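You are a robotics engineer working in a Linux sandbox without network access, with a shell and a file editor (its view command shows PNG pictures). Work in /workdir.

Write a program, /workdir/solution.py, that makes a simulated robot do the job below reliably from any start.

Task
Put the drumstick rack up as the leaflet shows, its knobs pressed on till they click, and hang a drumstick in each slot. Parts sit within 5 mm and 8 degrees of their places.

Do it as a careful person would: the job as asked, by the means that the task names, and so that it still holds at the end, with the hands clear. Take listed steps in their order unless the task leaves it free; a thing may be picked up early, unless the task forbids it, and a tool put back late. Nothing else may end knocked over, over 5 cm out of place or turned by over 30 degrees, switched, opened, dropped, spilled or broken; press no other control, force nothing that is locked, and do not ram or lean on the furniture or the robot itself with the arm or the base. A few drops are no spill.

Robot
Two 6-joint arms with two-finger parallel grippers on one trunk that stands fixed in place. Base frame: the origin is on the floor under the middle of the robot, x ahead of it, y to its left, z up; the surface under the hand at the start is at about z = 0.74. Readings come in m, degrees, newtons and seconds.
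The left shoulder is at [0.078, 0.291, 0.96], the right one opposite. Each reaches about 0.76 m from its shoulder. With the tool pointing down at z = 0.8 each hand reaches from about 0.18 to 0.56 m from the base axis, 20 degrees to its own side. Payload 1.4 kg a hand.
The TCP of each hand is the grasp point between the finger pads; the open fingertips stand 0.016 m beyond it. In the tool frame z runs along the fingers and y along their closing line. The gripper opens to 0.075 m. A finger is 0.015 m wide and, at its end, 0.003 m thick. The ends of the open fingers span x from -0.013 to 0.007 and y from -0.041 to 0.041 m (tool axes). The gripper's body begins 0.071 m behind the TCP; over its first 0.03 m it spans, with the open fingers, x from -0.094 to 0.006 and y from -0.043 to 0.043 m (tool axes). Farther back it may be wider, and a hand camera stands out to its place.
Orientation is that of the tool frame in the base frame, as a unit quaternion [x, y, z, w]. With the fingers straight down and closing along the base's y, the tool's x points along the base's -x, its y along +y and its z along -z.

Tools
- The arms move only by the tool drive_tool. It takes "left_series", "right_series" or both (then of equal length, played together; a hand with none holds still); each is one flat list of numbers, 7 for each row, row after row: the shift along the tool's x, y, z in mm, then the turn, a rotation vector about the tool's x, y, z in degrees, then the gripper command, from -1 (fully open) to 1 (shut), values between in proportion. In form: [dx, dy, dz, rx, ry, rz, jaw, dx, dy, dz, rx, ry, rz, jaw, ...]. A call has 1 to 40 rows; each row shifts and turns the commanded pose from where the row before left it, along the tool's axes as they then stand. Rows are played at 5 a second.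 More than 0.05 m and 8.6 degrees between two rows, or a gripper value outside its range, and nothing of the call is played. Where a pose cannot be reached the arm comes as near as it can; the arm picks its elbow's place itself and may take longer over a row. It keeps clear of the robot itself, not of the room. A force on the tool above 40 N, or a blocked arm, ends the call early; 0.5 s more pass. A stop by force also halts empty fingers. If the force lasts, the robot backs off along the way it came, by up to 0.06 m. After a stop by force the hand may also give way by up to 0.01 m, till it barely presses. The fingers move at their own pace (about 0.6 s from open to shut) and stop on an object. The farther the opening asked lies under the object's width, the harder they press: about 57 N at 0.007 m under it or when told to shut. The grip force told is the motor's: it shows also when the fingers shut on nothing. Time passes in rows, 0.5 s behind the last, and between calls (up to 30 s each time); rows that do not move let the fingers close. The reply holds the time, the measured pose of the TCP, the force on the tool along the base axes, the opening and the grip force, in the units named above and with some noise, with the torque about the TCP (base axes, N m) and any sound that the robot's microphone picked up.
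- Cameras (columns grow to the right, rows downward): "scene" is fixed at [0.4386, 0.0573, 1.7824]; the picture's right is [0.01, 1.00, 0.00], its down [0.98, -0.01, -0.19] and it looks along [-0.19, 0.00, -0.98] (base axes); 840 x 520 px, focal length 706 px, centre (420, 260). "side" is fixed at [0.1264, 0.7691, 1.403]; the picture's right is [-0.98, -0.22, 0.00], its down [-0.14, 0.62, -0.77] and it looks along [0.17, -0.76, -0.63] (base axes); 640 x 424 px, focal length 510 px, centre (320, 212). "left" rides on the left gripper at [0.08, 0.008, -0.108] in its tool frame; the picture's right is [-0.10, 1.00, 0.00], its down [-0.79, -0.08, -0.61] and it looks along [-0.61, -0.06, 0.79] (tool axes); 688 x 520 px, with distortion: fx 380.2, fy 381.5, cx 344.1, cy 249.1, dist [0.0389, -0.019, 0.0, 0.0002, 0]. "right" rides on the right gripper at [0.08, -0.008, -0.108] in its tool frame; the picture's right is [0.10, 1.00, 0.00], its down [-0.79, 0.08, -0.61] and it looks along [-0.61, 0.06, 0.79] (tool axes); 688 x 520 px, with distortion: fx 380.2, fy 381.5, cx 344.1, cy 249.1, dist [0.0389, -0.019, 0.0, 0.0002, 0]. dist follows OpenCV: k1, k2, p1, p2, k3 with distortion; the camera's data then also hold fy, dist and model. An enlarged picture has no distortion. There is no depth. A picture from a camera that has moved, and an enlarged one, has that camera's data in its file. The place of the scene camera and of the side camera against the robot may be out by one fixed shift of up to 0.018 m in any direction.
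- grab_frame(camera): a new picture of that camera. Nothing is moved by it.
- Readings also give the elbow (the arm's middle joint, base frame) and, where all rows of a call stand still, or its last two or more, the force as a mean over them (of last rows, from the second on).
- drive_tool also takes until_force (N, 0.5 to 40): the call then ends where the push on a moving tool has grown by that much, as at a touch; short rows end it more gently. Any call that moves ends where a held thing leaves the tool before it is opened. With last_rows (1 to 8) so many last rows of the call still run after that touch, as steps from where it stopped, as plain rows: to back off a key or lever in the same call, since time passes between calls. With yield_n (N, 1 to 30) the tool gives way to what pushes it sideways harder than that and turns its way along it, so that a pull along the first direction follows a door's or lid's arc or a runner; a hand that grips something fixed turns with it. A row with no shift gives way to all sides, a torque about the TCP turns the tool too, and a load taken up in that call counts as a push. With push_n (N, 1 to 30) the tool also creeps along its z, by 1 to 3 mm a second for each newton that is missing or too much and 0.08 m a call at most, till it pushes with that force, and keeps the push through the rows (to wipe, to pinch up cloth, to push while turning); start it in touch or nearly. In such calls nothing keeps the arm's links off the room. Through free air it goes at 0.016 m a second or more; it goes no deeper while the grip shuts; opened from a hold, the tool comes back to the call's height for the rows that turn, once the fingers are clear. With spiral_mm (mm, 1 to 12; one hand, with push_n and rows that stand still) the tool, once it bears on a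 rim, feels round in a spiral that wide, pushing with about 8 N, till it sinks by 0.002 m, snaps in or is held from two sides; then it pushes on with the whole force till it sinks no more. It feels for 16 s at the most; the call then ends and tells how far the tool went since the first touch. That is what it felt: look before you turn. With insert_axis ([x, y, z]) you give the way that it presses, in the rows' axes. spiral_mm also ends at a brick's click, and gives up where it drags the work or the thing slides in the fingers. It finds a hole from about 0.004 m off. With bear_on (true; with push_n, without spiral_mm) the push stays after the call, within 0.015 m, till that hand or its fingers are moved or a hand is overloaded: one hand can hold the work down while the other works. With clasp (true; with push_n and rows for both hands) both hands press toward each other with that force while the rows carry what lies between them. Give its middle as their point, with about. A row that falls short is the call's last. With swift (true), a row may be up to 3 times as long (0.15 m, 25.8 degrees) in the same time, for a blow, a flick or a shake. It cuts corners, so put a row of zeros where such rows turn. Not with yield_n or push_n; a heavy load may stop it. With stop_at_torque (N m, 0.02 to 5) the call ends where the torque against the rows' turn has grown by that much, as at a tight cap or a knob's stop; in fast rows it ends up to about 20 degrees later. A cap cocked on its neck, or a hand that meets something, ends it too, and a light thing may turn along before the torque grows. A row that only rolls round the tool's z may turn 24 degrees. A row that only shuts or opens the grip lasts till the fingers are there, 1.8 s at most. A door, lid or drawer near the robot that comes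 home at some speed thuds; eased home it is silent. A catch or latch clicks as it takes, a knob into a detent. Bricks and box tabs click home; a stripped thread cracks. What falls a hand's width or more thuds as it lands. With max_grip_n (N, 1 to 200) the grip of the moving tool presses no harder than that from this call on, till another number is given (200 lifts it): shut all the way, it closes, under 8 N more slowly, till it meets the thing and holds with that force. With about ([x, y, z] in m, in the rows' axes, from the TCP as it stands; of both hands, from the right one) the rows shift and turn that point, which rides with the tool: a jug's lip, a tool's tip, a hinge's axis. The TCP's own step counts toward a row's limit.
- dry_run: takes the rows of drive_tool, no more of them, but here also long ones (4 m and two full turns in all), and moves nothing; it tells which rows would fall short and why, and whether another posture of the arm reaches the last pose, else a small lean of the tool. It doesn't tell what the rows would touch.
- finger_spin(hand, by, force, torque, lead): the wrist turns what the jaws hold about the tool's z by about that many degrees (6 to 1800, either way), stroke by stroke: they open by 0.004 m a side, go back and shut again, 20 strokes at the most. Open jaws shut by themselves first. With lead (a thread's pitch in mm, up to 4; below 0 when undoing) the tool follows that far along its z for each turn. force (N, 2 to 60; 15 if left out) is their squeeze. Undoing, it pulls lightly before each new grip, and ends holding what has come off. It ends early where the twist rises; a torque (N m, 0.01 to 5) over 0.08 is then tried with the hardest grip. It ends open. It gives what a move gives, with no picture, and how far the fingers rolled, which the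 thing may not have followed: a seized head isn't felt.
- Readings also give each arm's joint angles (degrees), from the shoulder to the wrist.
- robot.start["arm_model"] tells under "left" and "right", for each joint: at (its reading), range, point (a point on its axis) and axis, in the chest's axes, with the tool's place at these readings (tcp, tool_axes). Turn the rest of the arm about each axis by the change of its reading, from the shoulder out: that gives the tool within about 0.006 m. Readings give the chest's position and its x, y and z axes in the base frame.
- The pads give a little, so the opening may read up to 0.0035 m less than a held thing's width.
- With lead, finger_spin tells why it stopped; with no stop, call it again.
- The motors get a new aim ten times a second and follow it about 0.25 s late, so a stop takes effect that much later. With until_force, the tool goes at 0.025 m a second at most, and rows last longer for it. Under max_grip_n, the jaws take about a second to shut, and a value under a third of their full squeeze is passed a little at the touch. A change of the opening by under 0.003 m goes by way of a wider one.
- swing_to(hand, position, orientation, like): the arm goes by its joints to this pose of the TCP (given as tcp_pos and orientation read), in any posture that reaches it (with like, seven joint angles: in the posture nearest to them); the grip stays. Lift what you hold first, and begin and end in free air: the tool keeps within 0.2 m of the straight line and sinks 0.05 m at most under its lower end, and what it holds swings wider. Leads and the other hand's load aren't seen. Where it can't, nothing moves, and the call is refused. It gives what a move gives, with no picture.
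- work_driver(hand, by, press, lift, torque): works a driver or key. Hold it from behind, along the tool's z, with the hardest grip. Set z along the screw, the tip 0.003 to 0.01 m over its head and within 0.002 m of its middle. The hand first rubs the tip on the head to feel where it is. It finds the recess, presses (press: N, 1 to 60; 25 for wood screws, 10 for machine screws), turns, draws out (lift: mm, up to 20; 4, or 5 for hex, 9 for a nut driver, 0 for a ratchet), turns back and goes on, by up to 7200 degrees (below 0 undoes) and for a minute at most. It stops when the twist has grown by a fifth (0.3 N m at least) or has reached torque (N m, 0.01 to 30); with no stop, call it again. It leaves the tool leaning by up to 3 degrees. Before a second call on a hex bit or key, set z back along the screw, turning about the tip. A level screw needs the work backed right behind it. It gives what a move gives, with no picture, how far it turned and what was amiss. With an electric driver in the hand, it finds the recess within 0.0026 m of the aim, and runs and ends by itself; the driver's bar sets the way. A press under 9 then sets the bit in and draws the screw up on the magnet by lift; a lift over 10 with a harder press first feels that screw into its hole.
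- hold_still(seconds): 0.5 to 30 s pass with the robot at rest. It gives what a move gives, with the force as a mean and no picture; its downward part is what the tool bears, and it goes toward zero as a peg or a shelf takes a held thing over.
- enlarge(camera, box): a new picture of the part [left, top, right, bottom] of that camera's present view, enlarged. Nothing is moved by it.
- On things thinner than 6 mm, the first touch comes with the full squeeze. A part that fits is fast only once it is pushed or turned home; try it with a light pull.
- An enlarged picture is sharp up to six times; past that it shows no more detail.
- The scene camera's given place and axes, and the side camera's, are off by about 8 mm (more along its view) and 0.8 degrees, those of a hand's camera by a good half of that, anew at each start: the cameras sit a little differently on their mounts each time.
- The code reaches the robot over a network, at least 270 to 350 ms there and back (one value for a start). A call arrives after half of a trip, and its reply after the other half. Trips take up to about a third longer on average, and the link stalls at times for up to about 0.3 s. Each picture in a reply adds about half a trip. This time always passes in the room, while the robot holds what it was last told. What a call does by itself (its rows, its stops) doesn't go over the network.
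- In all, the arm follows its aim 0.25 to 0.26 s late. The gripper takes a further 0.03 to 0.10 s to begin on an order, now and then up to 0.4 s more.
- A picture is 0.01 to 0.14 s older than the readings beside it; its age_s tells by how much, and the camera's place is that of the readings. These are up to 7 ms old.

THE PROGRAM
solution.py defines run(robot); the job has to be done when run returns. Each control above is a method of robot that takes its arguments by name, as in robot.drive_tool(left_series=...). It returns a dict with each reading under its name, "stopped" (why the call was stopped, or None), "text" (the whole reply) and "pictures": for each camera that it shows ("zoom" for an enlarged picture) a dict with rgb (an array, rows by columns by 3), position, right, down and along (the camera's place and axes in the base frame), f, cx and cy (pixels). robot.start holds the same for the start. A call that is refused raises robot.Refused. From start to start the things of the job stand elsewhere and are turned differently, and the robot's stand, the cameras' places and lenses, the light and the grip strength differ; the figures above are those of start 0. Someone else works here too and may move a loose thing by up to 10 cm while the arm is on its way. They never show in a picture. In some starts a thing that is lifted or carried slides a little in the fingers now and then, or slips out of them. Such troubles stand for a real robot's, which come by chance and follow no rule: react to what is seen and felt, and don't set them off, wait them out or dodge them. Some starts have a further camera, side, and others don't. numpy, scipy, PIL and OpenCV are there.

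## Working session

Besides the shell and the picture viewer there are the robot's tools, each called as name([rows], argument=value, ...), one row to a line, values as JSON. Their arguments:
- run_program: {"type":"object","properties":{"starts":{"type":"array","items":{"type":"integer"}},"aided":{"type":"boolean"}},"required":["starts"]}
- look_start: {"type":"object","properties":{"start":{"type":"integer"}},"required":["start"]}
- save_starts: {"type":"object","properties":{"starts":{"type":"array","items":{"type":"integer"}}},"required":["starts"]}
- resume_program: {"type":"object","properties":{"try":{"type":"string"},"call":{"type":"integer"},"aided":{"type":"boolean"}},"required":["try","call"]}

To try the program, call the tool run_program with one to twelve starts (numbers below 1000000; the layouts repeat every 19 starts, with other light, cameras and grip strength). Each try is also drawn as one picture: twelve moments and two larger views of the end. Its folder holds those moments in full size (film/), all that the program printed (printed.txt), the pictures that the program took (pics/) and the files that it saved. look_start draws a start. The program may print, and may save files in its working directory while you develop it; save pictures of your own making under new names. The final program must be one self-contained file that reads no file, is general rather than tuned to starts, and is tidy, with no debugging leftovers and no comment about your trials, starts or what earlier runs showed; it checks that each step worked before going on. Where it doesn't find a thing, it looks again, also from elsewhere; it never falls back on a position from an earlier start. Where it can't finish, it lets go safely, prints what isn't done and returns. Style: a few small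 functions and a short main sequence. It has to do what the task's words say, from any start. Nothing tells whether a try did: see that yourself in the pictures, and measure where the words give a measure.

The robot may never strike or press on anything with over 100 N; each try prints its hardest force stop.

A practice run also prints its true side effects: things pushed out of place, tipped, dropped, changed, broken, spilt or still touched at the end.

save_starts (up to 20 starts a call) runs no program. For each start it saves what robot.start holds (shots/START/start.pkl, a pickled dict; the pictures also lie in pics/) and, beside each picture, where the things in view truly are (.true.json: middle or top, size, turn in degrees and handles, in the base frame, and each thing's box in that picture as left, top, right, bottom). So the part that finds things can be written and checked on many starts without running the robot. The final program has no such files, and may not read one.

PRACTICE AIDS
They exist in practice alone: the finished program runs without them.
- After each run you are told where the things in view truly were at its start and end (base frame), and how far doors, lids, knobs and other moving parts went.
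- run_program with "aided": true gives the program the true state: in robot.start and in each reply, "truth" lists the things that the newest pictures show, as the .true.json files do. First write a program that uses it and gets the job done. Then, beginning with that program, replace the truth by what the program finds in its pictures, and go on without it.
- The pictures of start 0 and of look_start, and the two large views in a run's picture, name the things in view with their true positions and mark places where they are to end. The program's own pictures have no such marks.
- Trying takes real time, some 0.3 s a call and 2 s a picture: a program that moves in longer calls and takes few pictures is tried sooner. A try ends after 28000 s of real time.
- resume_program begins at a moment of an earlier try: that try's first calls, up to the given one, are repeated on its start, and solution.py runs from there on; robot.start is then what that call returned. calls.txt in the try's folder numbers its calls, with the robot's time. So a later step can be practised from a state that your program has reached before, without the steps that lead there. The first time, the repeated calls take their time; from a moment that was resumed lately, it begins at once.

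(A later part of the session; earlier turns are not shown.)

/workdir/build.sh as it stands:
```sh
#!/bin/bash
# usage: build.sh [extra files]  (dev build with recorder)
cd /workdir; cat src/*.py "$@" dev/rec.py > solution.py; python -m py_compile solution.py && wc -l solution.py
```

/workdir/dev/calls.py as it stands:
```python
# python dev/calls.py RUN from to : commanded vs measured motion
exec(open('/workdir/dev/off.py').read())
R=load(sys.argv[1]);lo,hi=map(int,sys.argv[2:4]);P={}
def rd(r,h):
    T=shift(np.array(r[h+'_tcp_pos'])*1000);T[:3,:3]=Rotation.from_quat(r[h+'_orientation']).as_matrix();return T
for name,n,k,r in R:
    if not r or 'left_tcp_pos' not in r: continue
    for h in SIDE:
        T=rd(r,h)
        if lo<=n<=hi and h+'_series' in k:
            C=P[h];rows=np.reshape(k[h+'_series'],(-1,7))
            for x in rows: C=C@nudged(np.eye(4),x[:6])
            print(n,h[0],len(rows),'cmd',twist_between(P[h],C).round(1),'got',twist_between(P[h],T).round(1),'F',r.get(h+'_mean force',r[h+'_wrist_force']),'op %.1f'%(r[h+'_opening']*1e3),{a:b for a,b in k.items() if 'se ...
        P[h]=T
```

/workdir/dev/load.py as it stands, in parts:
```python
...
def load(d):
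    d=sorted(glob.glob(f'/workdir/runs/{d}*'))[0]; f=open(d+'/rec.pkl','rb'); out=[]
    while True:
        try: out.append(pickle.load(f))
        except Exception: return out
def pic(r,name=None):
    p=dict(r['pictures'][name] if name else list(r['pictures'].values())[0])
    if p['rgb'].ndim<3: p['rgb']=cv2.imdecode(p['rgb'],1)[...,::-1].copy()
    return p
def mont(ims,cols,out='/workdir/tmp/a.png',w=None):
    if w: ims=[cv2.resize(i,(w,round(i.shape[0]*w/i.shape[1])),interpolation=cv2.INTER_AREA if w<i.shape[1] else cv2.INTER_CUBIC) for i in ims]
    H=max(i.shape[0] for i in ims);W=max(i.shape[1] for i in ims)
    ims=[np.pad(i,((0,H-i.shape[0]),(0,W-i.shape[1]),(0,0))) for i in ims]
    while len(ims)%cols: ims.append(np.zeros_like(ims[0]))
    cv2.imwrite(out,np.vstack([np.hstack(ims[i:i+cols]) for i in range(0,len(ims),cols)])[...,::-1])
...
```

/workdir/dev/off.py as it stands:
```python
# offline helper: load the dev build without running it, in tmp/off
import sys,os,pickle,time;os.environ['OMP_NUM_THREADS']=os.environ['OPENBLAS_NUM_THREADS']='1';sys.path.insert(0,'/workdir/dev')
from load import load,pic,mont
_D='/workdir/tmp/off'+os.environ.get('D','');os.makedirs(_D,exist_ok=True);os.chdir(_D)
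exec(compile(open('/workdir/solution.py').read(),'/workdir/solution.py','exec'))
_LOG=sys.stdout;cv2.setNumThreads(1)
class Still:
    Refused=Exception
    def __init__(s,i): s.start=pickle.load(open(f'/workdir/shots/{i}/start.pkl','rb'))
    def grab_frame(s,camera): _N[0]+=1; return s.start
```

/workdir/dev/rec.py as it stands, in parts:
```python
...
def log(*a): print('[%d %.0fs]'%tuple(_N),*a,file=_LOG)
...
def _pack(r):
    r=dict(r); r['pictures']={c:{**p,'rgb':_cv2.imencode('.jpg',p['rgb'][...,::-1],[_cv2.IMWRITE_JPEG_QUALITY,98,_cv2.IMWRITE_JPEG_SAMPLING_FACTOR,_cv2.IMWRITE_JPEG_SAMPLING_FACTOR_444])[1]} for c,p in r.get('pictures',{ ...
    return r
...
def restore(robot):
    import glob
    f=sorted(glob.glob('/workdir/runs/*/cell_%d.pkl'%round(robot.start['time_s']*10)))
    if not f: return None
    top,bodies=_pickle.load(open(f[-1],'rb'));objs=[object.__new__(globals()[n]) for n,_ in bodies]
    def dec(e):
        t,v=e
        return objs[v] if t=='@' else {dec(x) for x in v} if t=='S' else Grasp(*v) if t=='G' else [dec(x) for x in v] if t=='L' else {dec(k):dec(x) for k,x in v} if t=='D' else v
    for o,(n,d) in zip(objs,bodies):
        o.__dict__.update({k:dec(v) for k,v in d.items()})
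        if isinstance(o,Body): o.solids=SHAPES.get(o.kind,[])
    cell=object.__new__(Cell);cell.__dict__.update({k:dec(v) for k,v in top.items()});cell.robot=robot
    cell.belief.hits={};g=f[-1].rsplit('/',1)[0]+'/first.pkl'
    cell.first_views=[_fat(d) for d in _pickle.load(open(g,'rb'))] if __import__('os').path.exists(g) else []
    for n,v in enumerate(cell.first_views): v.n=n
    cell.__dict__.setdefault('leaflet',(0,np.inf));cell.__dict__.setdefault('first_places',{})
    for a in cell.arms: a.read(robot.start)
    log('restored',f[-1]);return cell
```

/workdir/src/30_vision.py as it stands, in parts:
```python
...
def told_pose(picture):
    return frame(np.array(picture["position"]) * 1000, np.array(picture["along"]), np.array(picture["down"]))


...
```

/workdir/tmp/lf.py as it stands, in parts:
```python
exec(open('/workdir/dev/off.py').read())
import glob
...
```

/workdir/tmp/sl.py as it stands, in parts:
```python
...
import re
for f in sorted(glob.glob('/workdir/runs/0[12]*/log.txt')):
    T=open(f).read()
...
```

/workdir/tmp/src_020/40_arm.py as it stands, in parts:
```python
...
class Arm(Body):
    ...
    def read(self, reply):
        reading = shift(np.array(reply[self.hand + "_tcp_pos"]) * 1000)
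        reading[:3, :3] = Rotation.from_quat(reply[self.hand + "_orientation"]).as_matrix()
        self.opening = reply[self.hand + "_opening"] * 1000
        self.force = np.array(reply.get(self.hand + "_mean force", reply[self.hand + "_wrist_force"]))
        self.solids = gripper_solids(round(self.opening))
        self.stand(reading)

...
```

run_program(starts=[150,151,152,153,154,155,156,157,158,159], aided=true)

```text
start 150: the program ran to its end; ended at 1246 s after 318 calls; force stops 0; side effects: none; picture: runs/022_start150/film.png
truly, at the start (base frame, m): rack post middle [0.42, -0.21, 0.77], turned -90.0 degrees; rack post middle [0.42, -0.275, 0.77], turned -90.0 degrees; slotted bar middle [0.275, 0.02, 0.766], turned -90.0 degrees; chicken drumstick middle [0.273, 0.349, 0.775], turned 3.0 degrees; chicken drumstick middle [0.324, 0.311, 0.775], turned 176.0 degrees; chicken drumstick middle [0.372, 0.349, 0.775], turned 2.0 degrees; chicken drumstick middle [0.414, 0.311, 0.775], turned -175.0 degrees; chicken drumstick middle [0.468, 0.349, 0.775], turned -2.0 degrees; post knob middle [0.226, -0.165, 0.764], turned -175.0 degrees; post knob middle [0.364, -0.321, 0.764], turned -172.0 degrees; steel chicken tray middle [0.37, 0.33, 0.761], turned -90.0 degrees; long yellow board middle [0.37, 0.04, 0.755], turned -90.0 degrees; drip pan middle [0.42, 0.02, 0.771], turned -90.0 degrees; drumstick rack leaflet middle [0.623, 0.037, 0.873], turned -89.0 degrees
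truly, at the end (base frame, m): rack post middle [0.42, 0.17, 0.838], turned -96.0 degrees; rack post middle [0.314, -0.037, 0.76], turned -180.0 degrees; slotted bar middle [0.276, 0.017, 0.766], turned -90.0 degrees; chicken drumstick middle [0.273, 0.349, 0.775], turned 3.0 degrees; chicken drumstick middle [0.324, 0.311, 0.775], turned 176.0 degrees; chicken drumstick middle [0.372, 0.349, 0.775], turned 2.0 degrees; chicken drumstick middle [0.414, 0.311, 0.775], turned -175.0 degrees; chicken drumstick middle [0.468, 0.349, 0.775], turned -2.0 degrees; post knob middle [0.226, -0.165, 0.764], turned -175.0 degrees; post knob middle [0.364, -0.321, 0.764], turned -172.0 degrees; steel chicken tray middle [0.37, 0.33, 0.761], turned -90.0 degrees
Setback: the post slipped out of the fingers
Setback: the post slipped out of the fingers
Setback: something is in the hand's way
Setback: something is in the hand's way
Setback: no loose post is to be seen
Setback: something is in the hand's way
Setback: no post can be reached
Setback: no post can be reached
Setback: something is in the hand's way
Setback: something is in the hand's way
Not done: the right post

start 151: the program ran to its end; ended at 778 s after 224 calls; force stops 0; side effects: none; picture: runs/022_start151/film.png
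truly, at the start (base frame, m): rack post middle [0.42, -0.211, 0.77], turned -90.0 degrees; rack post middle [0.42, -0.276, 0.77], turned -90.0 degrees; slotted bar middle [0.275, 0.02, 0.766], turned -90.0 degrees; chicken drumstick middle [0.273, 0.349, 0.775], turned 3.0 degrees; chicken drumstick middle [0.324, 0.311, 0.775], turned 176.0 degrees; chicken drumstick middle [0.372, 0.349, 0.775], turned 2.0 degrees; chicken drumstick middle [0.415, 0.311, 0.775], turned -175.0 degrees; chicken drumstick middle [0.468, 0.349, 0.775], turned -2.0 degrees; post knob middle [0.312, -0.272, 0.764], turned -54.0 degrees; post knob middle [0.297, -0.345, 0.764], turned 150.0 degrees; drip pan middle [0.42, 0.02, 0.771], turned -90.0 degrees; long yellow board middle [0.37, 0.04, 0.755], turned -90.0 degrees; steel chicken tray middle [0.37, 0.33, 0.761], turned -90.0 degrees; drumstick rack leaflet middle [0.626, 0.011, 0.873], turned -90.0 degrees
truly, at the end (base frame, m): rack post middle [0.42, 0.17, 0.838], turned 142.0 degrees; rack post middle [0.425, 0.031, 0.764], turned -39.0 degrees; slotted bar middle [0.273, 0.02, 0.766], turned -92.0 degrees; chicken drumstick middle [0.273, 0.349, 0.775], turned 3.0 degrees; chicken drumstick middle [0.324, 0.311, 0.775], turned 176.0 degrees; chicken drumstick middle [0.372, 0.349, 0.775], turned 2.0 degrees; chicken drumstick middle [0.415, 0.311, 0.775], turned -175.0 degrees; chicken drumstick middle [0.468, 0.349, 0.775], turned -2.0 degrees; post knob middle [0.312, -0.272, 0.764], turned -54.0 degrees; post knob middle [0.297, -0.345, 0.764], turned 150.0 degrees; steel chicken tray middle [0.37, 0.33, 0.761], turned -90.0 degrees
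Setback: the post slipped out of the fingers
Setback: the post slipped out of the fingers
Setback: no clear way for the arm
Setback: the post is not where it should be
Setback: the post is not where it should be
Setback: the post is not where it should be
Setback: the post is not where it should be
Setback: the post is not where it should be
Not done: the right post

start 152: the program ran to its end; ended at 1019 s after 283 calls; force stops 0; side effects: none; picture: runs/022_start152/film.png
truly, at the start (base frame, m): rack post middle [0.42, -0.21, 0.77], turned -90.0 degrees; rack post middle [0.42, -0.275, 0.77], turned -90.0 degrees; slotted bar middle [0.275, 0.02, 0.766], turned -90.0 degrees; chicken drumstick middle [0.273, 0.349, 0.775], turned 3.0 degrees; chicken drumstick middle [0.324, 0.311, 0.775], turned 176.0 degrees; chicken drumstick middle [0.372, 0.349, 0.775], turned 2.0 degrees; chicken drumstick middle [0.414, 0.311, 0.775], turned -175.0 degrees; chicken drumstick middle [0.468, 0.349, 0.775], turned -2.0 degrees; post knob middle [0.333, -0.11, 0.764], turned 165.0 degrees; post knob middle [0.254, -0.278, 0.764], turned -41.0 degrees; long yellow board middle [0.37, 0.04, 0.755], turned -90.0 degrees; drip pan middle [0.42, 0.02, 0.771], turned -90.0 degrees; steel chicken tray middle [0.37, 0.33, 0.761], turned -90.0 degrees; drumstick rack leaflet middle [0.624, 0.029, 0.873], turned -91.0 degrees
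truly, at the end (base frame, m): rack post middle [0.42, 0.17, 0.838], turned -15.0 degrees; rack post middle [0.37, -0.056, 0.764], turned -180.0 degrees; slotted bar middle [0.275, 0.02, 0.766], turned -90.0 degrees; chicken drumstick middle [0.273, 0.349, 0.775], turned 3.0 degrees; chicken drumstick middle [0.324, 0.311, 0.775], turned 176.0 degrees; chicken drumstick middle [0.372, 0.349, 0.775], turned 2.0 degrees; chicken drumstick middle [0.414, 0.311, 0.775], turned -175.0 degrees; chicken drumstick middle [0.468, 0.349, 0.775], turned -2.0 degrees; post knob middle [0.333, -0.11, 0.764], turned 165.0 degrees; post knob middle [0.254, -0.278, 0.764], turned -41.0 degrees; steel chicken tray middle [0.37, 0.33, 0.761], turned -90.0 degrees
Setback: the post slipped out of the fingers
Setback: the post slipped out of the fingers
Setback: no post can be reached
Setback: the post slipped out of the fingers
Setback: no post can be reached
Setback: the post slipped out of the fingers
Setback: no post can be reached
Setback: the fingers missed the post
Not done: the right post

start 153: the program ran to its end; ended at 1003 s after 301 calls; force stops 0; side effects: none; picture: runs/022_start153/film.png
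truly, at the start (base frame, m): rack post middle [0.37, -0.16, 0.77], turned -90.0 degrees; rack post middle [0.37, -0.225, 0.77], turned -90.0 degrees; slotted bar middle [0.225, 0.07, 0.766], turned -90.0 degrees; chicken drumstick middle [0.223, 0.399, 0.775], turned 3.0 degrees; chicken drumstick middle [0.274, 0.361, 0.775], turned 176.0 degrees; chicken drumstick middle [0.322, 0.399, 0.775], turned 2.0 degrees; chicken drumstick middle [0.364, 0.361, 0.775], turned -175.0 degrees; chicken drumstick middle [0.418, 0.399, 0.775], turned -2.0 degrees; post knob middle [0.245, -0.303, 0.764], turned -76.0 degrees; long yellow board middle [0.32, 0.09, 0.755], turned -90.0 degrees; drip pan middle [0.37, 0.07, 0.771], turned -90.0 degrees; steel chicken tray middle [0.32, 0.38, 0.761], turned -90.0 degrees; drumstick rack leaflet middle [0.57, 0.09, 0.873], turned -90.0 degrees
truly, at the end (base frame, m): rack post middle [0.37, 0.22, 0.838], turned -15.0 degrees; rack post middle [0.37, -0.08, 0.838], turned 30.0 degrees; slotted bar middle [0.225, 0.07, 0.766], turned -90.0 degrees; chicken drumstick middle [0.223, 0.399, 0.775], turned 3.0 degrees; chicken drumstick middle [0.274, 0.361, 0.775], turned 176.0 degrees; chicken drumstick middle [0.322, 0.399, 0.775], turned 2.0 degrees; chicken drumstick middle [0.364, 0.361, 0.775], turned -175.0 degrees; chicken drumstick middle [0.418, 0.399, 0.775], turned -2.0 degrees; post knob middle [0.245, -0.303, 0.764], turned -76.0 degrees; post knob middle [0.18, -0.207, 0.764], turned -122.0 degrees; steel chicken tray middle [0.32, 0.38, 0.761], turned -90.0 degrees; long yellow board middle [0.32, 0.09, 0.755], turned -90.0 degrees
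Setback: the post slipped out of the fingers
Setback: the post slipped out of the fingers
Setback: the post has got out of the hand's reach
Setback: the post slipped out of the fingers
Setback: the post slipped out of the fingers

start 154: the program ran to its end; ended at 1007 s after 303 calls; force stops 0; side effects: none; picture: runs/022_start154/film.png
truly, at the start (base frame, m): rack post middle [0.42, -0.111, 0.77], turned -90.0 degrees; rack post middle [0.42, -0.176, 0.77], turned -90.0 degrees; slotted bar middle [0.275, 0.12, 0.766], turned -90.0 degrees; chicken drumstick middle [0.273, 0.449, 0.775], turned 3.0 degrees; chicken drumstick middle [0.324, 0.411, 0.775], turned 176.0 degrees; chicken drumstick middle [0.372, 0.449, 0.775], turned 2.0 degrees; chicken drumstick middle [0.415, 0.411, 0.775], turned -175.0 degrees; chicken drumstick middle [0.468, 0.449, 0.775], turned -2.0 degrees; post knob middle [0.239, -0.223, 0.764], turned -97.0 degrees; post knob middle [0.224, -0.123, 0.764], turned -103.0 degrees; long yellow board middle [0.37, 0.14, 0.755], turned -90.0 degrees; drip pan middle [0.42, 0.12, 0.771], turned -90.0 degrees; steel chicken tray middle [0.37, 0.43, 0.761], turned -90.0 degrees; drumstick rack leaflet middle [0.62, 0.14, 0.873], turned -90.0 degrees
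truly, at the end (base frame, m): rack post middle [0.42, 0.27, 0.838], turned -19.0 degrees; rack post middle [0.42, -0.03, 0.838], turned 137.0 degrees; slotted bar middle [0.275, 0.12, 0.766], turned -90.0 degrees; chicken drumstick middle [0.273, 0.449, 0.775], turned 3.0 degrees; chicken drumstick middle [0.324, 0.411, 0.775], turned 176.0 degrees; chicken drumstick middle [0.372, 0.449, 0.775], turned 2.0 degrees; chicken drumstick middle [0.415, 0.411, 0.775], turned -175.0 degrees; chicken drumstick middle [0.468, 0.449, 0.775], turned -2.0 degrees; post knob middle [0.239, -0.223, 0.764], turned -97.0 degrees; post knob middle [0.224, -0.123, 0.764], turned -103.0 degrees; steel chicken tray middle [0.37, 0.43, 0.761], turned -90.0 degrees; long yellow board middle [0.37, 0.14, 0.755], turned -90.0 degrees; drip pan middle [0.42, 0.12, 0.771], turned -90.0 degrees
Setback: the post slipped out of the fingers
Setback: the post slipped out of the fingers
Setback: the post slipped out of the fingers
Setback: the post slipped out of the fingers
Setback: the post slipped out of the fingers

start 155: the program ran to its end; ended at 1209 s after 357 calls; force stops 0; side effects: none; picture: runs/022_start155/film.png
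truly, at the start (base frame, m): rack post middle [0.42, -0.211, 0.77], turned -90.0 degrees; rack post middle [0.42, -0.276, 0.77], turned -90.0 degrees; slotted bar middle [0.275, 0.02, 0.766], turned -90.0 degrees; chicken drumstick middle [0.273, 0.349, 0.775], turned 3.0 degrees; chicken drumstick middle [0.324, 0.311, 0.775], turned 176.0 degrees; chicken drumstick middle [0.372, 0.349, 0.775], turned 2.0 degrees; chicken drumstick middle [0.415, 0.311, 0.775], turned -175.0 degrees; chicken drumstick middle [0.468, 0.349, 0.775], turned -2.0 degrees; post knob middle [0.293, -0.242, 0.764], turned -153.0 degrees; post knob middle [0.479, -0.341, 0.764], turned 128.0 degrees; long yellow board middle [0.37, 0.04, 0.755], turned -90.0 degrees; drip pan middle [0.42, 0.02, 0.771], turned -90.0 degrees; steel chicken tray middle [0.37, 0.33, 0.761], turned -90.0 degrees; drumstick rack leaflet middle [0.62, 0.04, 0.873], turned -90.0 degrees
truly, at the end (base frame, m): rack post middle [0.42, 0.17, 0.838], turned -22.0 degrees; rack post middle [0.301, -0.079, 0.777], turned -59.0 degrees; slotted bar middle [0.27, 0.02, 0.766], turned -94.0 degrees; chicken drumstick middle [0.273, 0.349, 0.775], turned 3.0 degrees; chicken drumstick middle [0.324, 0.311, 0.775], turned 176.0 degrees; chicken drumstick middle [0.372, 0.349, 0.775], turned 2.0 degrees; chicken drumstick middle [0.415, 0.311, 0.775], turned -175.0 degrees; chicken drumstick middle [0.468, 0.349, 0.775], turned -2.0 degrees; post knob middle [0.293, -0.242, 0.764], turned -153.0 degrees; post knob middle [0.479, -0.341, 0.764], turned 128.0 degrees; steel chicken tray middle [0.37, 0.33, 0.761], turned -90.0 degrees
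Setback: the post slipped out of the fingers
Setback: the post slipped out of the fingers
Setback: no post can be reached
Setback: something is in the hand's way
Setback: the post slipped out of the fingers
Setback: no post can be reached
Setback: no post can be reached
Setback: the post slipped out of the fingers
Not done: the right post

start 156: the program ran to its end; ended at 990 s after 294 calls; force stops 0; side effects: none; picture: runs/022_start156/film.png
truly, at the start (base frame, m): rack post middle [0.42, -0.21, 0.77], turned -90.0 degrees; rack post middle [0.42, -0.275, 0.77], turned -90.0 degrees; slotted bar middle [0.275, 0.02, 0.766], turned -90.0 degrees; chicken drumstick middle [0.273, 0.349, 0.775], turned 3.0 degrees; chicken drumstick middle [0.324, 0.311, 0.775], turned 176.0 degrees; chicken drumstick middle [0.372, 0.349, 0.775], turned 2.0 degrees; chicken drumstick middle [0.414, 0.311, 0.775], turned -175.0 degrees; chicken drumstick middle [0.468, 0.349, 0.775], turned -2.0 degrees; post knob middle [0.438, -0.309, 0.764], turned 13.0 degrees; post knob middle [0.244, -0.337, 0.764], turned -24.0 degrees; long yellow board middle [0.37, 0.04, 0.755], turned -90.0 degrees; drip pan middle [0.42, 0.02, 0.771], turned -90.0 degrees; steel chicken tray middle [0.37, 0.33, 0.761], turned -90.0 degrees; drumstick rack leaflet middle [0.625, 0.026, 0.873], turned -88.0 degrees
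truly, at the end (base frame, m): rack post middle [0.42, -0.13, 0.838], turned -116.0 degrees; rack post middle [0.42, 0.17, 0.838], turned 35.0 degrees; slotted bar middle [0.275, 0.02, 0.766], turned -90.0 degrees; chicken drumstick middle [0.273, 0.349, 0.775], turned 3.0 degrees; chicken drumstick middle [0.324, 0.311, 0.775], turned 176.0 degrees; chicken drumstick middle [0.372, 0.349, 0.775], turned 2.0 degrees; chicken drumstick middle [0.414, 0.311, 0.775], turned -175.0 degrees; chicken drumstick middle [0.468, 0.349, 0.775], turned -2.0 degrees; post knob middle [0.438, -0.309, 0.764], turned 13.0 degrees; post knob middle [0.244, -0.337, 0.764], turned -24.0 degrees; steel chicken tray middle [0.37, 0.33, 0.761], turned -90.0 degrees
Setback: the post slipped out of the fingers
Setback: the post slipped out of the fingers
Setback: no post can be reached
Setback: the post slipped out of the fingers
Setback: the post slipped out of the fingers

start 157: the program ran to its end; ended at 1165 s after 342 calls; force stops 0; side effects: none; picture: runs/022_start157/film.png
truly, at the start (base frame, m): rack post middle [0.42, -0.21, 0.77], turned -90.0 degrees; rack post middle [0.42, -0.275, 0.77], turned -90.0 degrees; slotted bar middle [0.275, 0.02, 0.766], turned -90.0 degrees; chicken drumstick middle [0.273, 0.349, 0.775], turned 3.0 degrees; chicken drumstick middle [0.324, 0.311, 0.775], turned 176.0 degrees; chicken drumstick middle [0.372, 0.349, 0.775], turned 2.0 degrees; chicken drumstick middle [0.414, 0.311, 0.775], turned -175.0 degrees; chicken drumstick middle [0.468, 0.349, 0.775], turned -2.0 degrees; post knob middle [0.26, -0.176, 0.764], turned 31.0 degrees; post knob middle [0.276, -0.314, 0.764], turned 166.0 degrees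; long yellow board middle [0.37, 0.04, 0.755], turned -90.0 degrees; drip pan middle [0.42, 0.02, 0.771], turned -90.0 degrees; steel chicken tray middle [0.37, 0.33, 0.761], turned -90.0 degrees; drumstick rack leaflet middle [0.625, 0.012, 0.873], turned -90.0 degrees
truly, at the end (base frame, m): rack post middle [0.42, 0.17, 0.838], turned 96.0 degrees; rack post middle [0.42, -0.129, 0.838], turned -145.0 degrees; slotted bar middle [0.275, 0.02, 0.766], turned -90.0 degrees; chicken drumstick middle [0.273, 0.349, 0.775], turned 3.0 degrees; chicken drumstick middle [0.324, 0.311, 0.775], turned 176.0 degrees; chicken drumstick middle [0.372, 0.349, 0.775], turned 2.0 degrees; chicken drumstick middle [0.414, 0.311, 0.775], turned -175.0 degrees; chicken drumstick middle [0.468, 0.349, 0.775], turned -2.0 degrees; post knob middle [0.26, -0.176, 0.764], turned 31.0 degrees; post knob middle [0.276, -0.314, 0.764], turned 166.0 degrees; steel chicken tray middle [0.37, 0.33, 0.761], turned -90.0 degrees
Setback: the post slipped out of the fingers
Setback: the post slipped out of the fingers
Setback: no post can be reached
Setback: the post slipped out of the fingers
Setback: the post slipped out of the fingers

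start 158: the program ran to its end; ended at 1115 s after 279 calls; force stops 0; side effects: none; picture: runs/022_start158/film.png
truly, at the start (base frame, m): rack post middle [0.37, -0.161, 0.77], turned -90.0 degrees; rack post middle [0.37, -0.226, 0.77], turned -90.0 degrees; slotted bar middle [0.225, 0.07, 0.766], turned -90.0 degrees; chicken drumstick middle [0.223, 0.399, 0.775], turned 3.0 degrees; chicken drumstick middle [0.274, 0.361, 0.775], turned 176.0 degrees; chicken drumstick middle [0.322, 0.399, 0.775], turned 2.0 degrees; chicken drumstick middle [0.365, 0.361, 0.775], turned -175.0 degrees; chicken drumstick middle [0.418, 0.399, 0.775], turned -2.0 degrees; post knob middle [0.43, -0.291, 0.764], turned 46.0 degrees; post knob middle [0.371, -0.306, 0.764], turned -175.0 degrees; long yellow board middle [0.32, 0.09, 0.755], turned -90.0 degrees; drip pan middle [0.37, 0.07, 0.771], turned -90.0 degrees; steel chicken tray middle [0.32, 0.38, 0.761], turned -90.0 degrees; drumstick rack leaflet middle [0.57, 0.09, 0.873], turned -90.0 degrees
truly, at the end (base frame, m): rack post middle [0.361, 0.052, 0.77], turned -13.0 degrees; rack post middle [0.37, 0.22, 0.838], turned 16.0 degrees; slotted bar middle [0.224, 0.07, 0.766], turned -91.0 degrees; chicken drumstick middle [0.223, 0.399, 0.775], turned 3.0 degrees; chicken drumstick middle [0.274, 0.361, 0.775], turned 176.0 degrees; chicken drumstick middle [0.322, 0.399, 0.775], turned 2.0 degrees; chicken drumstick middle [0.365, 0.361, 0.775], turned -175.0 degrees; chicken drumstick middle [0.418, 0.399, 0.775], turned -2.0 degrees; post knob middle [0.43, -0.291, 0.764], turned 46.0 degrees; post knob middle [0.371, -0.306, 0.764], turned -175.0 degrees; steel chicken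 tray middle [0.32, 0.38, 0.761], turned -90.0 degrees; long yellow board middle [0.32, 0.09, 0.755], turned -90.0 degrees
Setback: the post slipped out of the fingers
Setback: the post slipped out of the fingers
Setback: something is in the hand's way
Setback: no post can be reached
Setback: no loose post is to be seen
Setback: no loose post is to be seen
Setback: no loose post is to be seen
Setback: no loose post is to be seen
Setback: no loose post is to be seen
Not done: the right post

start 159: the program ran to its end; ended at 989 s after 301 calls; force stops 0; side effects: none; picture: runs/022_start159/film.png
truly, at the start (base frame, m): rack post middle [0.42, -0.11, 0.77], turned -90.0 degrees; rack post middle [0.42, -0.175, 0.77], turned -90.0 degrees; slotted bar middle [0.275, 0.12, 0.766], turned -90.0 degrees; chicken drumstick middle [0.273, 0.449, 0.775], turned 3.0 degrees; chicken drumstick middle [0.324, 0.411, 0.775], turned 176.0 degrees; chicken drumstick middle [0.372, 0.449, 0.775], turned 2.0 degrees; chicken drumstick middle [0.414, 0.411, 0.775], turned -175.0 degrees; chicken drumstick middle [0.468, 0.449, 0.775], turned -2.0 degrees; post knob middle [0.331, -0.236, 0.764], turned -171.0 degrees; post knob middle [0.265, -0.238, 0.764], turned -52.0 degrees; long yellow board middle [0.37, 0.14, 0.755], turned -90.0 degrees; drip pan middle [0.42, 0.12, 0.771], turned -90.0 degrees; steel chicken tray middle [0.37, 0.43, 0.761], turned -90.0 degrees; drumstick rack leaflet middle [0.62, 0.14, 0.873], turned -90.0 degrees
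truly, at the end (base frame, m): rack post middle [0.42, 0.27, 0.838], turned -80.0 degrees; rack post middle [0.421, -0.03, 0.838], turned 142.0 degrees; slotted bar middle [0.276, 0.12, 0.766], turned -91.0 degrees; chicken drumstick middle [0.273, 0.449, 0.775], turned 3.0 degrees; chicken drumstick middle [0.324, 0.411, 0.775], turned 176.0 degrees; chicken drumstick middle [0.372, 0.449, 0.775], turned 2.0 degrees; chicken drumstick middle [0.414, 0.411, 0.775], turned -175.0 degrees; chicken drumstick middle [0.468, 0.449, 0.775], turned -2.0 degrees; post knob middle [0.331, -0.236, 0.764], turned -171.0 degrees; post knob middle [0.265, -0.238, 0.764], turned -52.0 degrees; steel chicken tray middle [0.37, 0.43, 0.761], turned -90.0 degrees; long yellow board middle [0.37, 0.14, 0.755], turned -90.0 degrees; drip pan middle [0.421, 0.12, 0.771], turned -90.0 degrees
Setback: the post slipped out of the fingers
Setback: the post slipped out of the fingers
Setback: the post slipped out of the fingers
Setback: the post slipped out of the fingers
Setback: something is in the hand's way
Setback: the post cannot be brought to its place in this grip
Setback: something is in the hand's way
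Setback: something is in the hand's way
Not done: the right post
```

```bash
cd /workdir; cat > dev/drops.py <<'E'
# montage of the scene after each drop: python dev/drops.py 022 [ymin ymax]
exec(open('/workdir/dev/off.py').read())
import glob,re
ims=[];lo,hi=map(float,sys.argv[2:4]) if sys.argv[2:] else (-.38,.2)
for d in sorted(glob.glob('/workdir/runs/'+sys.argv[1]+'*')):
    R=load(os.path.basename(d));b=np.array([t['centre'] for _,_,_,r in R if r for t in r.get('truth') or [] if 'board' in t['name']][0])
    for l in open(d+'/log.txt'):
        if 'SETBACK' in l and 'slipped' in l:
            n0=int(l[1:].split()[0]);e=[(n,r) for _,n,k,r in R if n>n0 and r and 'scene' in r.get('pictures',{})]
            if not e: continue
            p=pic(e[0][1],'scene');u,v=np.meshgrid(np.linspace(hi,lo,260),np.linspace(.18,-.18,int(260*.36/(hi-lo))));q=np.dstack([v,u,0*u])+b-p['position'];z=q@p['along']
            im=cv2.remap(p['rgb'],(p['cx']+p['f']*(q@p['right'])/z).astype('f4'),(p['cy']+p['f']*(q@p['down'])/z).astype('f4'),1);cv2.putText(im,'%s:%d'%(d[-3:],n0),(2,12),0,.45,(0,0,255),1);ims.append(im)
mont(ims,6)
E
python dev/drops.py 022; cat > dev/g.sh <<'E'
#!/bin/bash
# dev/g.sh RUN from to [pattern] [width]
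awk -v a=$2 -v b=$3 '{n=substr($1,2)+0} n>=a&&n<=b' /workdir/runs/$1/log.txt | grep -E "${4:-SETB|INST|YES|lies|\] grasp|DROPPED|opening}" | sed 's/array//g; s/  */ /g' | uniq | cut -c1-${5:-170}
E
chmod +x dev/g.sh; dev/g.sh 022_start150 100 400 'SETB|INST|YES|lies|\] grasp [1-9]|DROPPED|opening' | awk '!s[$1 $3]++ || $3!="grasp"'
```

```text
[124 472s] lies post [(0.76, 90, 4), (0.67, 91, -177)] [ 0.18 -0.9 -1.55]
[124 472s] strayed YES post 0.49 [ 0.14 -1.96 -0.18 -0. -0.16 0.69]
[124 472s] grasp 2.0383440235041346 ('right', 'post', ([ 327.65, -180.84, 761.37])) (([ 0., 0., 99.]), 12, 16, 0, -5, 12.5, 0, 0, 0)
[129 491s] reply drive_tool {'stopped': "stopped in row 8 (right hand): the force on the tool changed by as much as was asked; the commanded pose now lies on the row's li
[130 493s] reply drive_tool {'stopped': "stopped in row 5 (right hand): the force on the tool changed by as much as was asked; the commanded pose now lies on the row's li
[130 493s] SETBACK something is in the hand's way
[156 620s] lies post [(0.79, 90, 4), (0.66, 90, -176)] [ 0.18 -0.23 -0.4 ]
[156 620s] grasp 1.1890844596700687 ('left', 'post', ([ 327.74, -179.68, 760.96])) (([ 0., 0., 60.]), 12, 16, 180, -17, 12.5, 0, 0, 0)
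[163 662s] opening 10.9 [1.84 0.27 0.24]
[175 694s] lies post [(0.73, 90, -90), (0.5, 90, 90)] [ 0.11 0.58 -0.03]
[175 694s] grasp 1.0884057155708433 ('right', 'post', ([ 265.43, -195.7 , 761.67])) (([ 0., 0., 99.]), 12, 16, 0, 0, 12.5, 0, 0, 0)
[182 723s] opening 10.9 [ 0.78 -0.92 -0.46]
[212 786s] INSTALLED left post 0.10188079322929008 [ 0.04 0.06 0.08 -0.1 0.17 0. ]
[213 789s] SETBACK no loose post is to be seen
[227 841s] lies post [(0.69, 91, -176), (0.74, 90, 5)] [-157.46 -12.51 0.04]
[227 841s] grasp 1.0069827520008023 ('right', 'post', ([ 294.35, -170.51, 763.04])) (([ 0., 0., 80.]), 12, 16, 0, -8, 12.5, 0, 0, 0)
[232 882s] reply drive_tool {'stopped': "stopped in row 6 (right hand): the force on the tool changed by as much as was asked; the commanded pose now lies on the row's li
[232 882s] SETBACK something is in the hand's way
[246 930s] lies post [(0.82, 90, 4), (0.63, 90, -176)] [-0.57 -0.03 -0.09]
[246 930s] grasp 2.123517314075229 ('left', 'post', ([ 294.47, -169.22, 762.82])) (([ 0., 0., 70.]), 12, 16, 180, -5, 12.5, 0, 0, 0)
[252 972s] opening 10.9 [1.73 0.36 2.08]
[264 1004s] lies post [(0.71, 90, 90), (0.61, 90, -90)] [ 3.14 -1.48 2.7 ]
[264 1004s] SETBACK no post can be reached
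[277 1059s] lies post [(0.8, 90, 90), (0.61, 90, -90)] [-3.1 1.54 -2.87]
[277 1059s] SETBACK no post can be reached
[290 1133s] lies post [(0.63, 90, 90), (0.55, 90, -90)] [ 7.99 -4.27 -13.07]
[290 1133s] grasp 1.013783710010216 ('right', 'post', ([ 312.63, -120.41, 765.24])) (([ 0., 0., 99.]), 12, 16, 0, -14, 12.5, 0, 0, 0)
[295 1153s] reply drive_tool {'stopped': "stopped in row 7 (right hand): the force on the tool changed by as much as was asked; the commanded pose now lies on the row's l
[295 1153s] SETBACK something is in the hand's way
[309 1207s] lies post [(0.74, 90, 91), (0.66, 91, -89)] [ 3.4 9.84 -9.06]
[309 1207s] grasp 2.1612050726753287 ('left', 'post', ([ 307.19, -106.55, 770.35])) (([ 0., 0., 99.]), 12, 8, 180, 28, 8.5, 0, 0, 0)
[314 1231s] strayed YES post 0.38 [ 9.56 2.26 -3.55 -1.74 -0.04 0.11]
[315 1234s] reply drive_tool {'stopped': "stopped in row 7 (left hand): the force on the tool changed by as much as was asked; the commanded pose now lies on the row's li
[315 1234s] SETBACK something is in the hand's way
```

View /workdir/tmp/a.png

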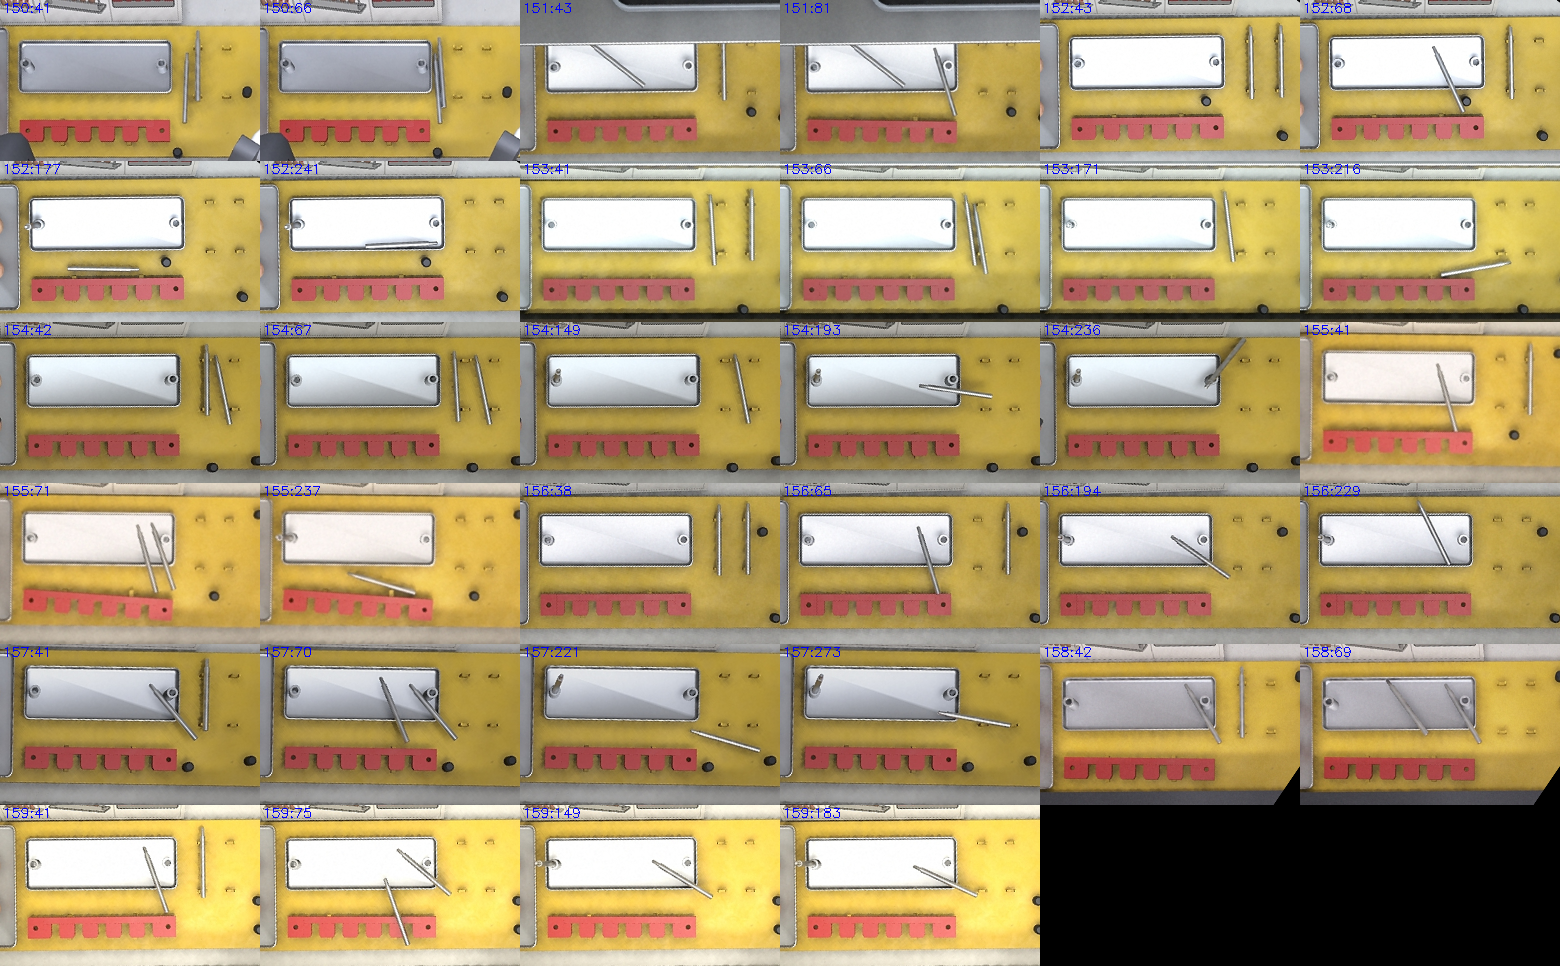

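```bash
cd /workdir && ./build.sh >/dev/null; python dev/calls.py 022_start150 125 130 | cut -c1-190; python dev/calls.py 022_start150 229 232 | cut -c1-190; dev/g.sh 022_start150 118 130 'err|study' ; dev/g.sh 022_start150 224 232 'err|study'; dev/g.sh 022_start150 256 295 'err.*post' 120; ls runs/022_start150/v2[3-9]* runs/022_start150/v12* | xargs -n1 basename | tr '\n' ' '
```

```text
125 r 13 cmd [-38.4  46.7  -1.  -12.2  23.7 -55.2] got [-38.1  47.8  -1.1 -11.9  23.8 -55.2] F [-4.3, -1.4, -0.2] op 28.1 {} 
127 r 7 cmd [ -1.7   0.3 -18.4  -0.3   0.2   0.2] got [ -3.4  -0.6 -16.8  -0.5   0.4   0. ] F [-0.68, -0.59, 1.45] op 28.1 {'until_force': 14} 
129 r 9 cmd [  1.7   1.5 -28.6   0.2  -0.3   0.1] got [  1.5   1.8 -17.6   0.1   0.    0.1] F [1.1, -0.6, 3.7] op 28.1 {'until_force': 14} stopped in row 8 (right hand): the force on the too
130 r 5 cmd [  0.2  -0.1 -11.3   0.1  -0.4   0. ] got [-1.3 -0.1  0.2  0.2  0.2 -0.1] F [2.47, 0.24, 17.9] op 28.1 {'until_force': 14} stopped in row 5 (right hand): the force on the tool ch
230 r 7 cmd [ -5.5   1.5 -19.5  -0.6   0.9   0. ] got [ -5.9   1.2 -19.1  -0.8   0.8  -0.1] F [-0.12, -0.57, 1.44] op 27.7 {'until_force': 14} 
232 r 8 cmd [ -0.1   0.6 -27.    0.2  -0.1   0. ] got [ -1.5   0.  -10.9   0.1   0.1  -0. ] F [0.5, -0.2, 2.9] op 27.7 {'until_force': 14} stopped in row 6 (right hand): the force on the too
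[118 440s] study ['right'] boar:0.91 pan:0.91 bar:0.84 post:0.55 knob:0.52 L[-0.0, 0.0, 0.0] R[0.2, 0.1, -0.3] 0.6s
[118 440s] err bar[-1.8, 1.2, 1.7] post[-1.9, 1.4, 1.6]
[121 466s] study ['scene'] boar:0.94 pan:0.94 bar:0.90 post:0.78 knob:0.76 L[-0.0, -0.1, 0.1] R[0.0, -0.1, -0.0] 0.8s
[121 466s] err bar[-1.8, 1.1, 1.7] post[-1.8, 1.3, 1.6]
[123 472s] study ['right'] boar:0.62 pan:0.81 tray:0.60 bar:0.66 post:0.48 drum:0.55 drum:0.52 L[0.1, 0.0, 0.0] R[0.1, 0.6, 0.6] 1.1s
[123 472s] err bar[-1.8, 1.1, 1.8] drum[-1.1, 0.9, 2.3]
[124 472s] study ['right'] boar:0.67 pan:0.79 tray:0.62 bar:0.45 post:0.51 drum:0.48 drum:0.31 L[0.0, 0.0, -0.0] R[-0.1, 0.0, 0.0] 0.8s
[124 472s] err bar[-1.8, 1.1, 1.7] drum[-1.0, 0.9, 2.2]
[126 485s] study ['right'] boar:0.85 pan:0.89 post:0.71 L[0.0, 0.0, 0.0] R[0.7, -0.4, 0.1] 0.9s
[128 488s] study ['right'] boar:0.83 pan:0.84 post:0.69 L[0.1, 0.0, 0.0] R[-0.1, -0.2, -0.0] 0.4s
[224 835s] study ['scene'] boar:0.93 pan:0.94 bar:0.91 post:0.63 knob:0.76 knob:0.78 L[-0.1, 0.0, 0.0] R[-0.0, -0.0, 0.0] 0.8s
[224 835s] err pan[0.5, 0.7, 3.3] bar[0.6, 0.9, 3.6] post[-1.4, 0.6, 3.3] knob[0.7, 0.4, 2.4] knob[0.2, 0.7, 3.1]
[226 841s] study ['right'] boar:0.62 pan:0.82 tray:0.63 bar:0.51 post:0.72 drum:0.52 L[0.0, -0.0, -0.0] R[-0.3, 0.3, 0.0] 0.8s
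[226 841s] err pan[0.5, 0.7, 3.3] bar[0.6, 0.9, 3.6] post[-0.9, 0.6, 2.3] drum[1.3, 1.4, 3.3]
[227 841s] study ['right'] boar:0.60 pan:0.81 tray:0.68 bar:0.50 post:0.85 drum:0.42 L[0.0, 0.0, -0.0] R[-0.1, 0.1, 0.0] 0.6s
[227 841s] err pan[0.5, 0.7, 3.3] bar[0.6, 0.9, 3.6] post[1.1, 0.0, 2.6] drum[1.3, 1.4, 3.3]
[229 876s] study ['right'] boar:0.84 pan:0.92 bar:0.28 post:0.69 knob:0.31 L[0.1, 0.0, 0.1] R[1.3, -0.2, -0.2] 0.2s
[229 876s] err pan[0.6, 0.7, 3.3] bar[0.6, 0.9, 3.8] post[1.3, 0.5, 2.3] knob[0.7, 0.4, 2.4]
[231 879s] study ['right'] boar:0.77 pan:0.91 bar:0.71 post:0.71 L[0.0, 0.0, 0.1] R[0.5, -0.0, -0.5] 0.2s
[231 879s] err pan[0.6, 0.7, 3.4] bar[0.5, 0.9, 3.9] post[1.3, 0.5, 2.4]
[256 982s] err pan[0.7, 0.8, 3.5] bar[0.6, 1.2, 3.8] post[0.3, 3.0, 2.5] yaw 180.0 tilt 90 (est 91) GRIP [-1.6, 0.0, 0.2
[261 996s] err pan[0.7, 0.8, 3.5] bar[0.6, 1.1, 3.8] post[-3.5, 2.9, 0.8]
[263 1004s] err pan[0.7, 0.8, 3.5] bar[0.6, 1.1, 3.8] post[1.0, 0.9, 3.6] yaw -96.0 tilt 0 (est 0) post[-3.1, 3.2, -0.7]
[264 1004s] err pan[0.7, 0.8, 3.6] bar[0.6, 1.1, 3.8] post[-0.0, 1.8, 2.1]
[267 1023s] err bar[1.2, 1.3, 4.0] post[0.7, 0.9, 3.6] yaw -96.0 tilt 0 (est 0) post[-0.9, 2.3, 1.9] knob[0.7, 0.3, 2.7]
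[269 1029s] err pan[0.6, 0.9, 3.6] bar[0.8, 1.2, 4.0] post[0.6, 0.9, 3.6] yaw -96.0 tilt 0 (est 0) post[-0.8, 2.1, 3.0] 
[271 1036s] err pan[0.6, 0.9, 3.6] bar[0.8, 1.1, 3.8] post[0.7, 0.9, 3.6] yaw -96.0 tilt 0 (est 0) post[-0.6, 2.2, 3.5] 
[274 1052s] err pan[0.7, 0.8, 3.6] bar[0.6, 1.1, 3.9] post[0.4, 2.1, 2.3]
[276 1059s] err pan[0.7, 0.9, 3.6] bar[0.7, 1.1, 3.8] post[0.9, 0.9, 3.6] yaw -96.0 tilt 0 (est 0) post[0.4, 2.0, 2.6] d
[277 1059s] err pan[0.7, 0.9, 3.6] bar[0.8, 1.1, 3.7] post[-2.5, 3.6, -0.0]
[280 1095s] err bar[1.2, 1.4, 3.9] post[0.8, 0.9, 3.7] yaw -96.0 tilt 0 (est 0) post[0.2, 2.4, 1.1] knob[0.7, 0.3, 2.7] 
[282 1101s] err pan[0.6, 0.9, 3.6] bar[0.8, 1.2, 3.9] post[0.6, 0.9, 3.7] yaw -96.0 tilt 0 (est 0) post[0.1, 2.0, 3.1] d
[284 1108s] err pan[0.6, 0.9, 3.6] bar[0.8, 1.1, 3.7] post[0.7, 0.9, 3.7] yaw -96.0 tilt 0 (est 0) post[0.3, 1.9, 2.7] k
[287 1124s] err pan[0.6, 0.8, 3.6] bar[0.7, 1.1, 3.8] post[-10.4, 0.9, 21.4]
[289 1133s] err pan[0.7, 0.8, 3.6] bar[0.6, 1.0, 4.0] post[-10.4, 0.9, 21.4] knob[0.7, 0.8, 2.9]
[290 1133s] err pan[0.7, 0.8, 3.6] bar[0.6, 1.0, 4.0] post[-1.6, -3.4, 5.2] knob[0.8, 0.8, 2.9]
[292 1147s] err pan[0.7, 0.8, 3.6] bar[0.6, 1.0, 4.1] post[0.4, -3.2, 3.6]
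[294 1150s] err pan[0.7, 0.8, 3.6] bar[0.6, 1.0, 4.0] post[0.3, -3.1, 3.6]
v121.jpg v123.jpg v124.jpg v126.jpg v128.jpg v231.jpg v236.jpg v238.jpg v240.jpg v243.jpg v245.jpg v246.jpg v248.jpg v250.jpg v254.jpg v256.jpg v261.jpg v263.jpg v264.jpg v267.jpg v269.jpg v271.jpg v274.jpg v276.jpg v277.jpg v280.jpg v282.jpg v284.jpg v287.jpg v289.jpg v290.jpg v292.jpg v294.jpg v299.jpg 
```

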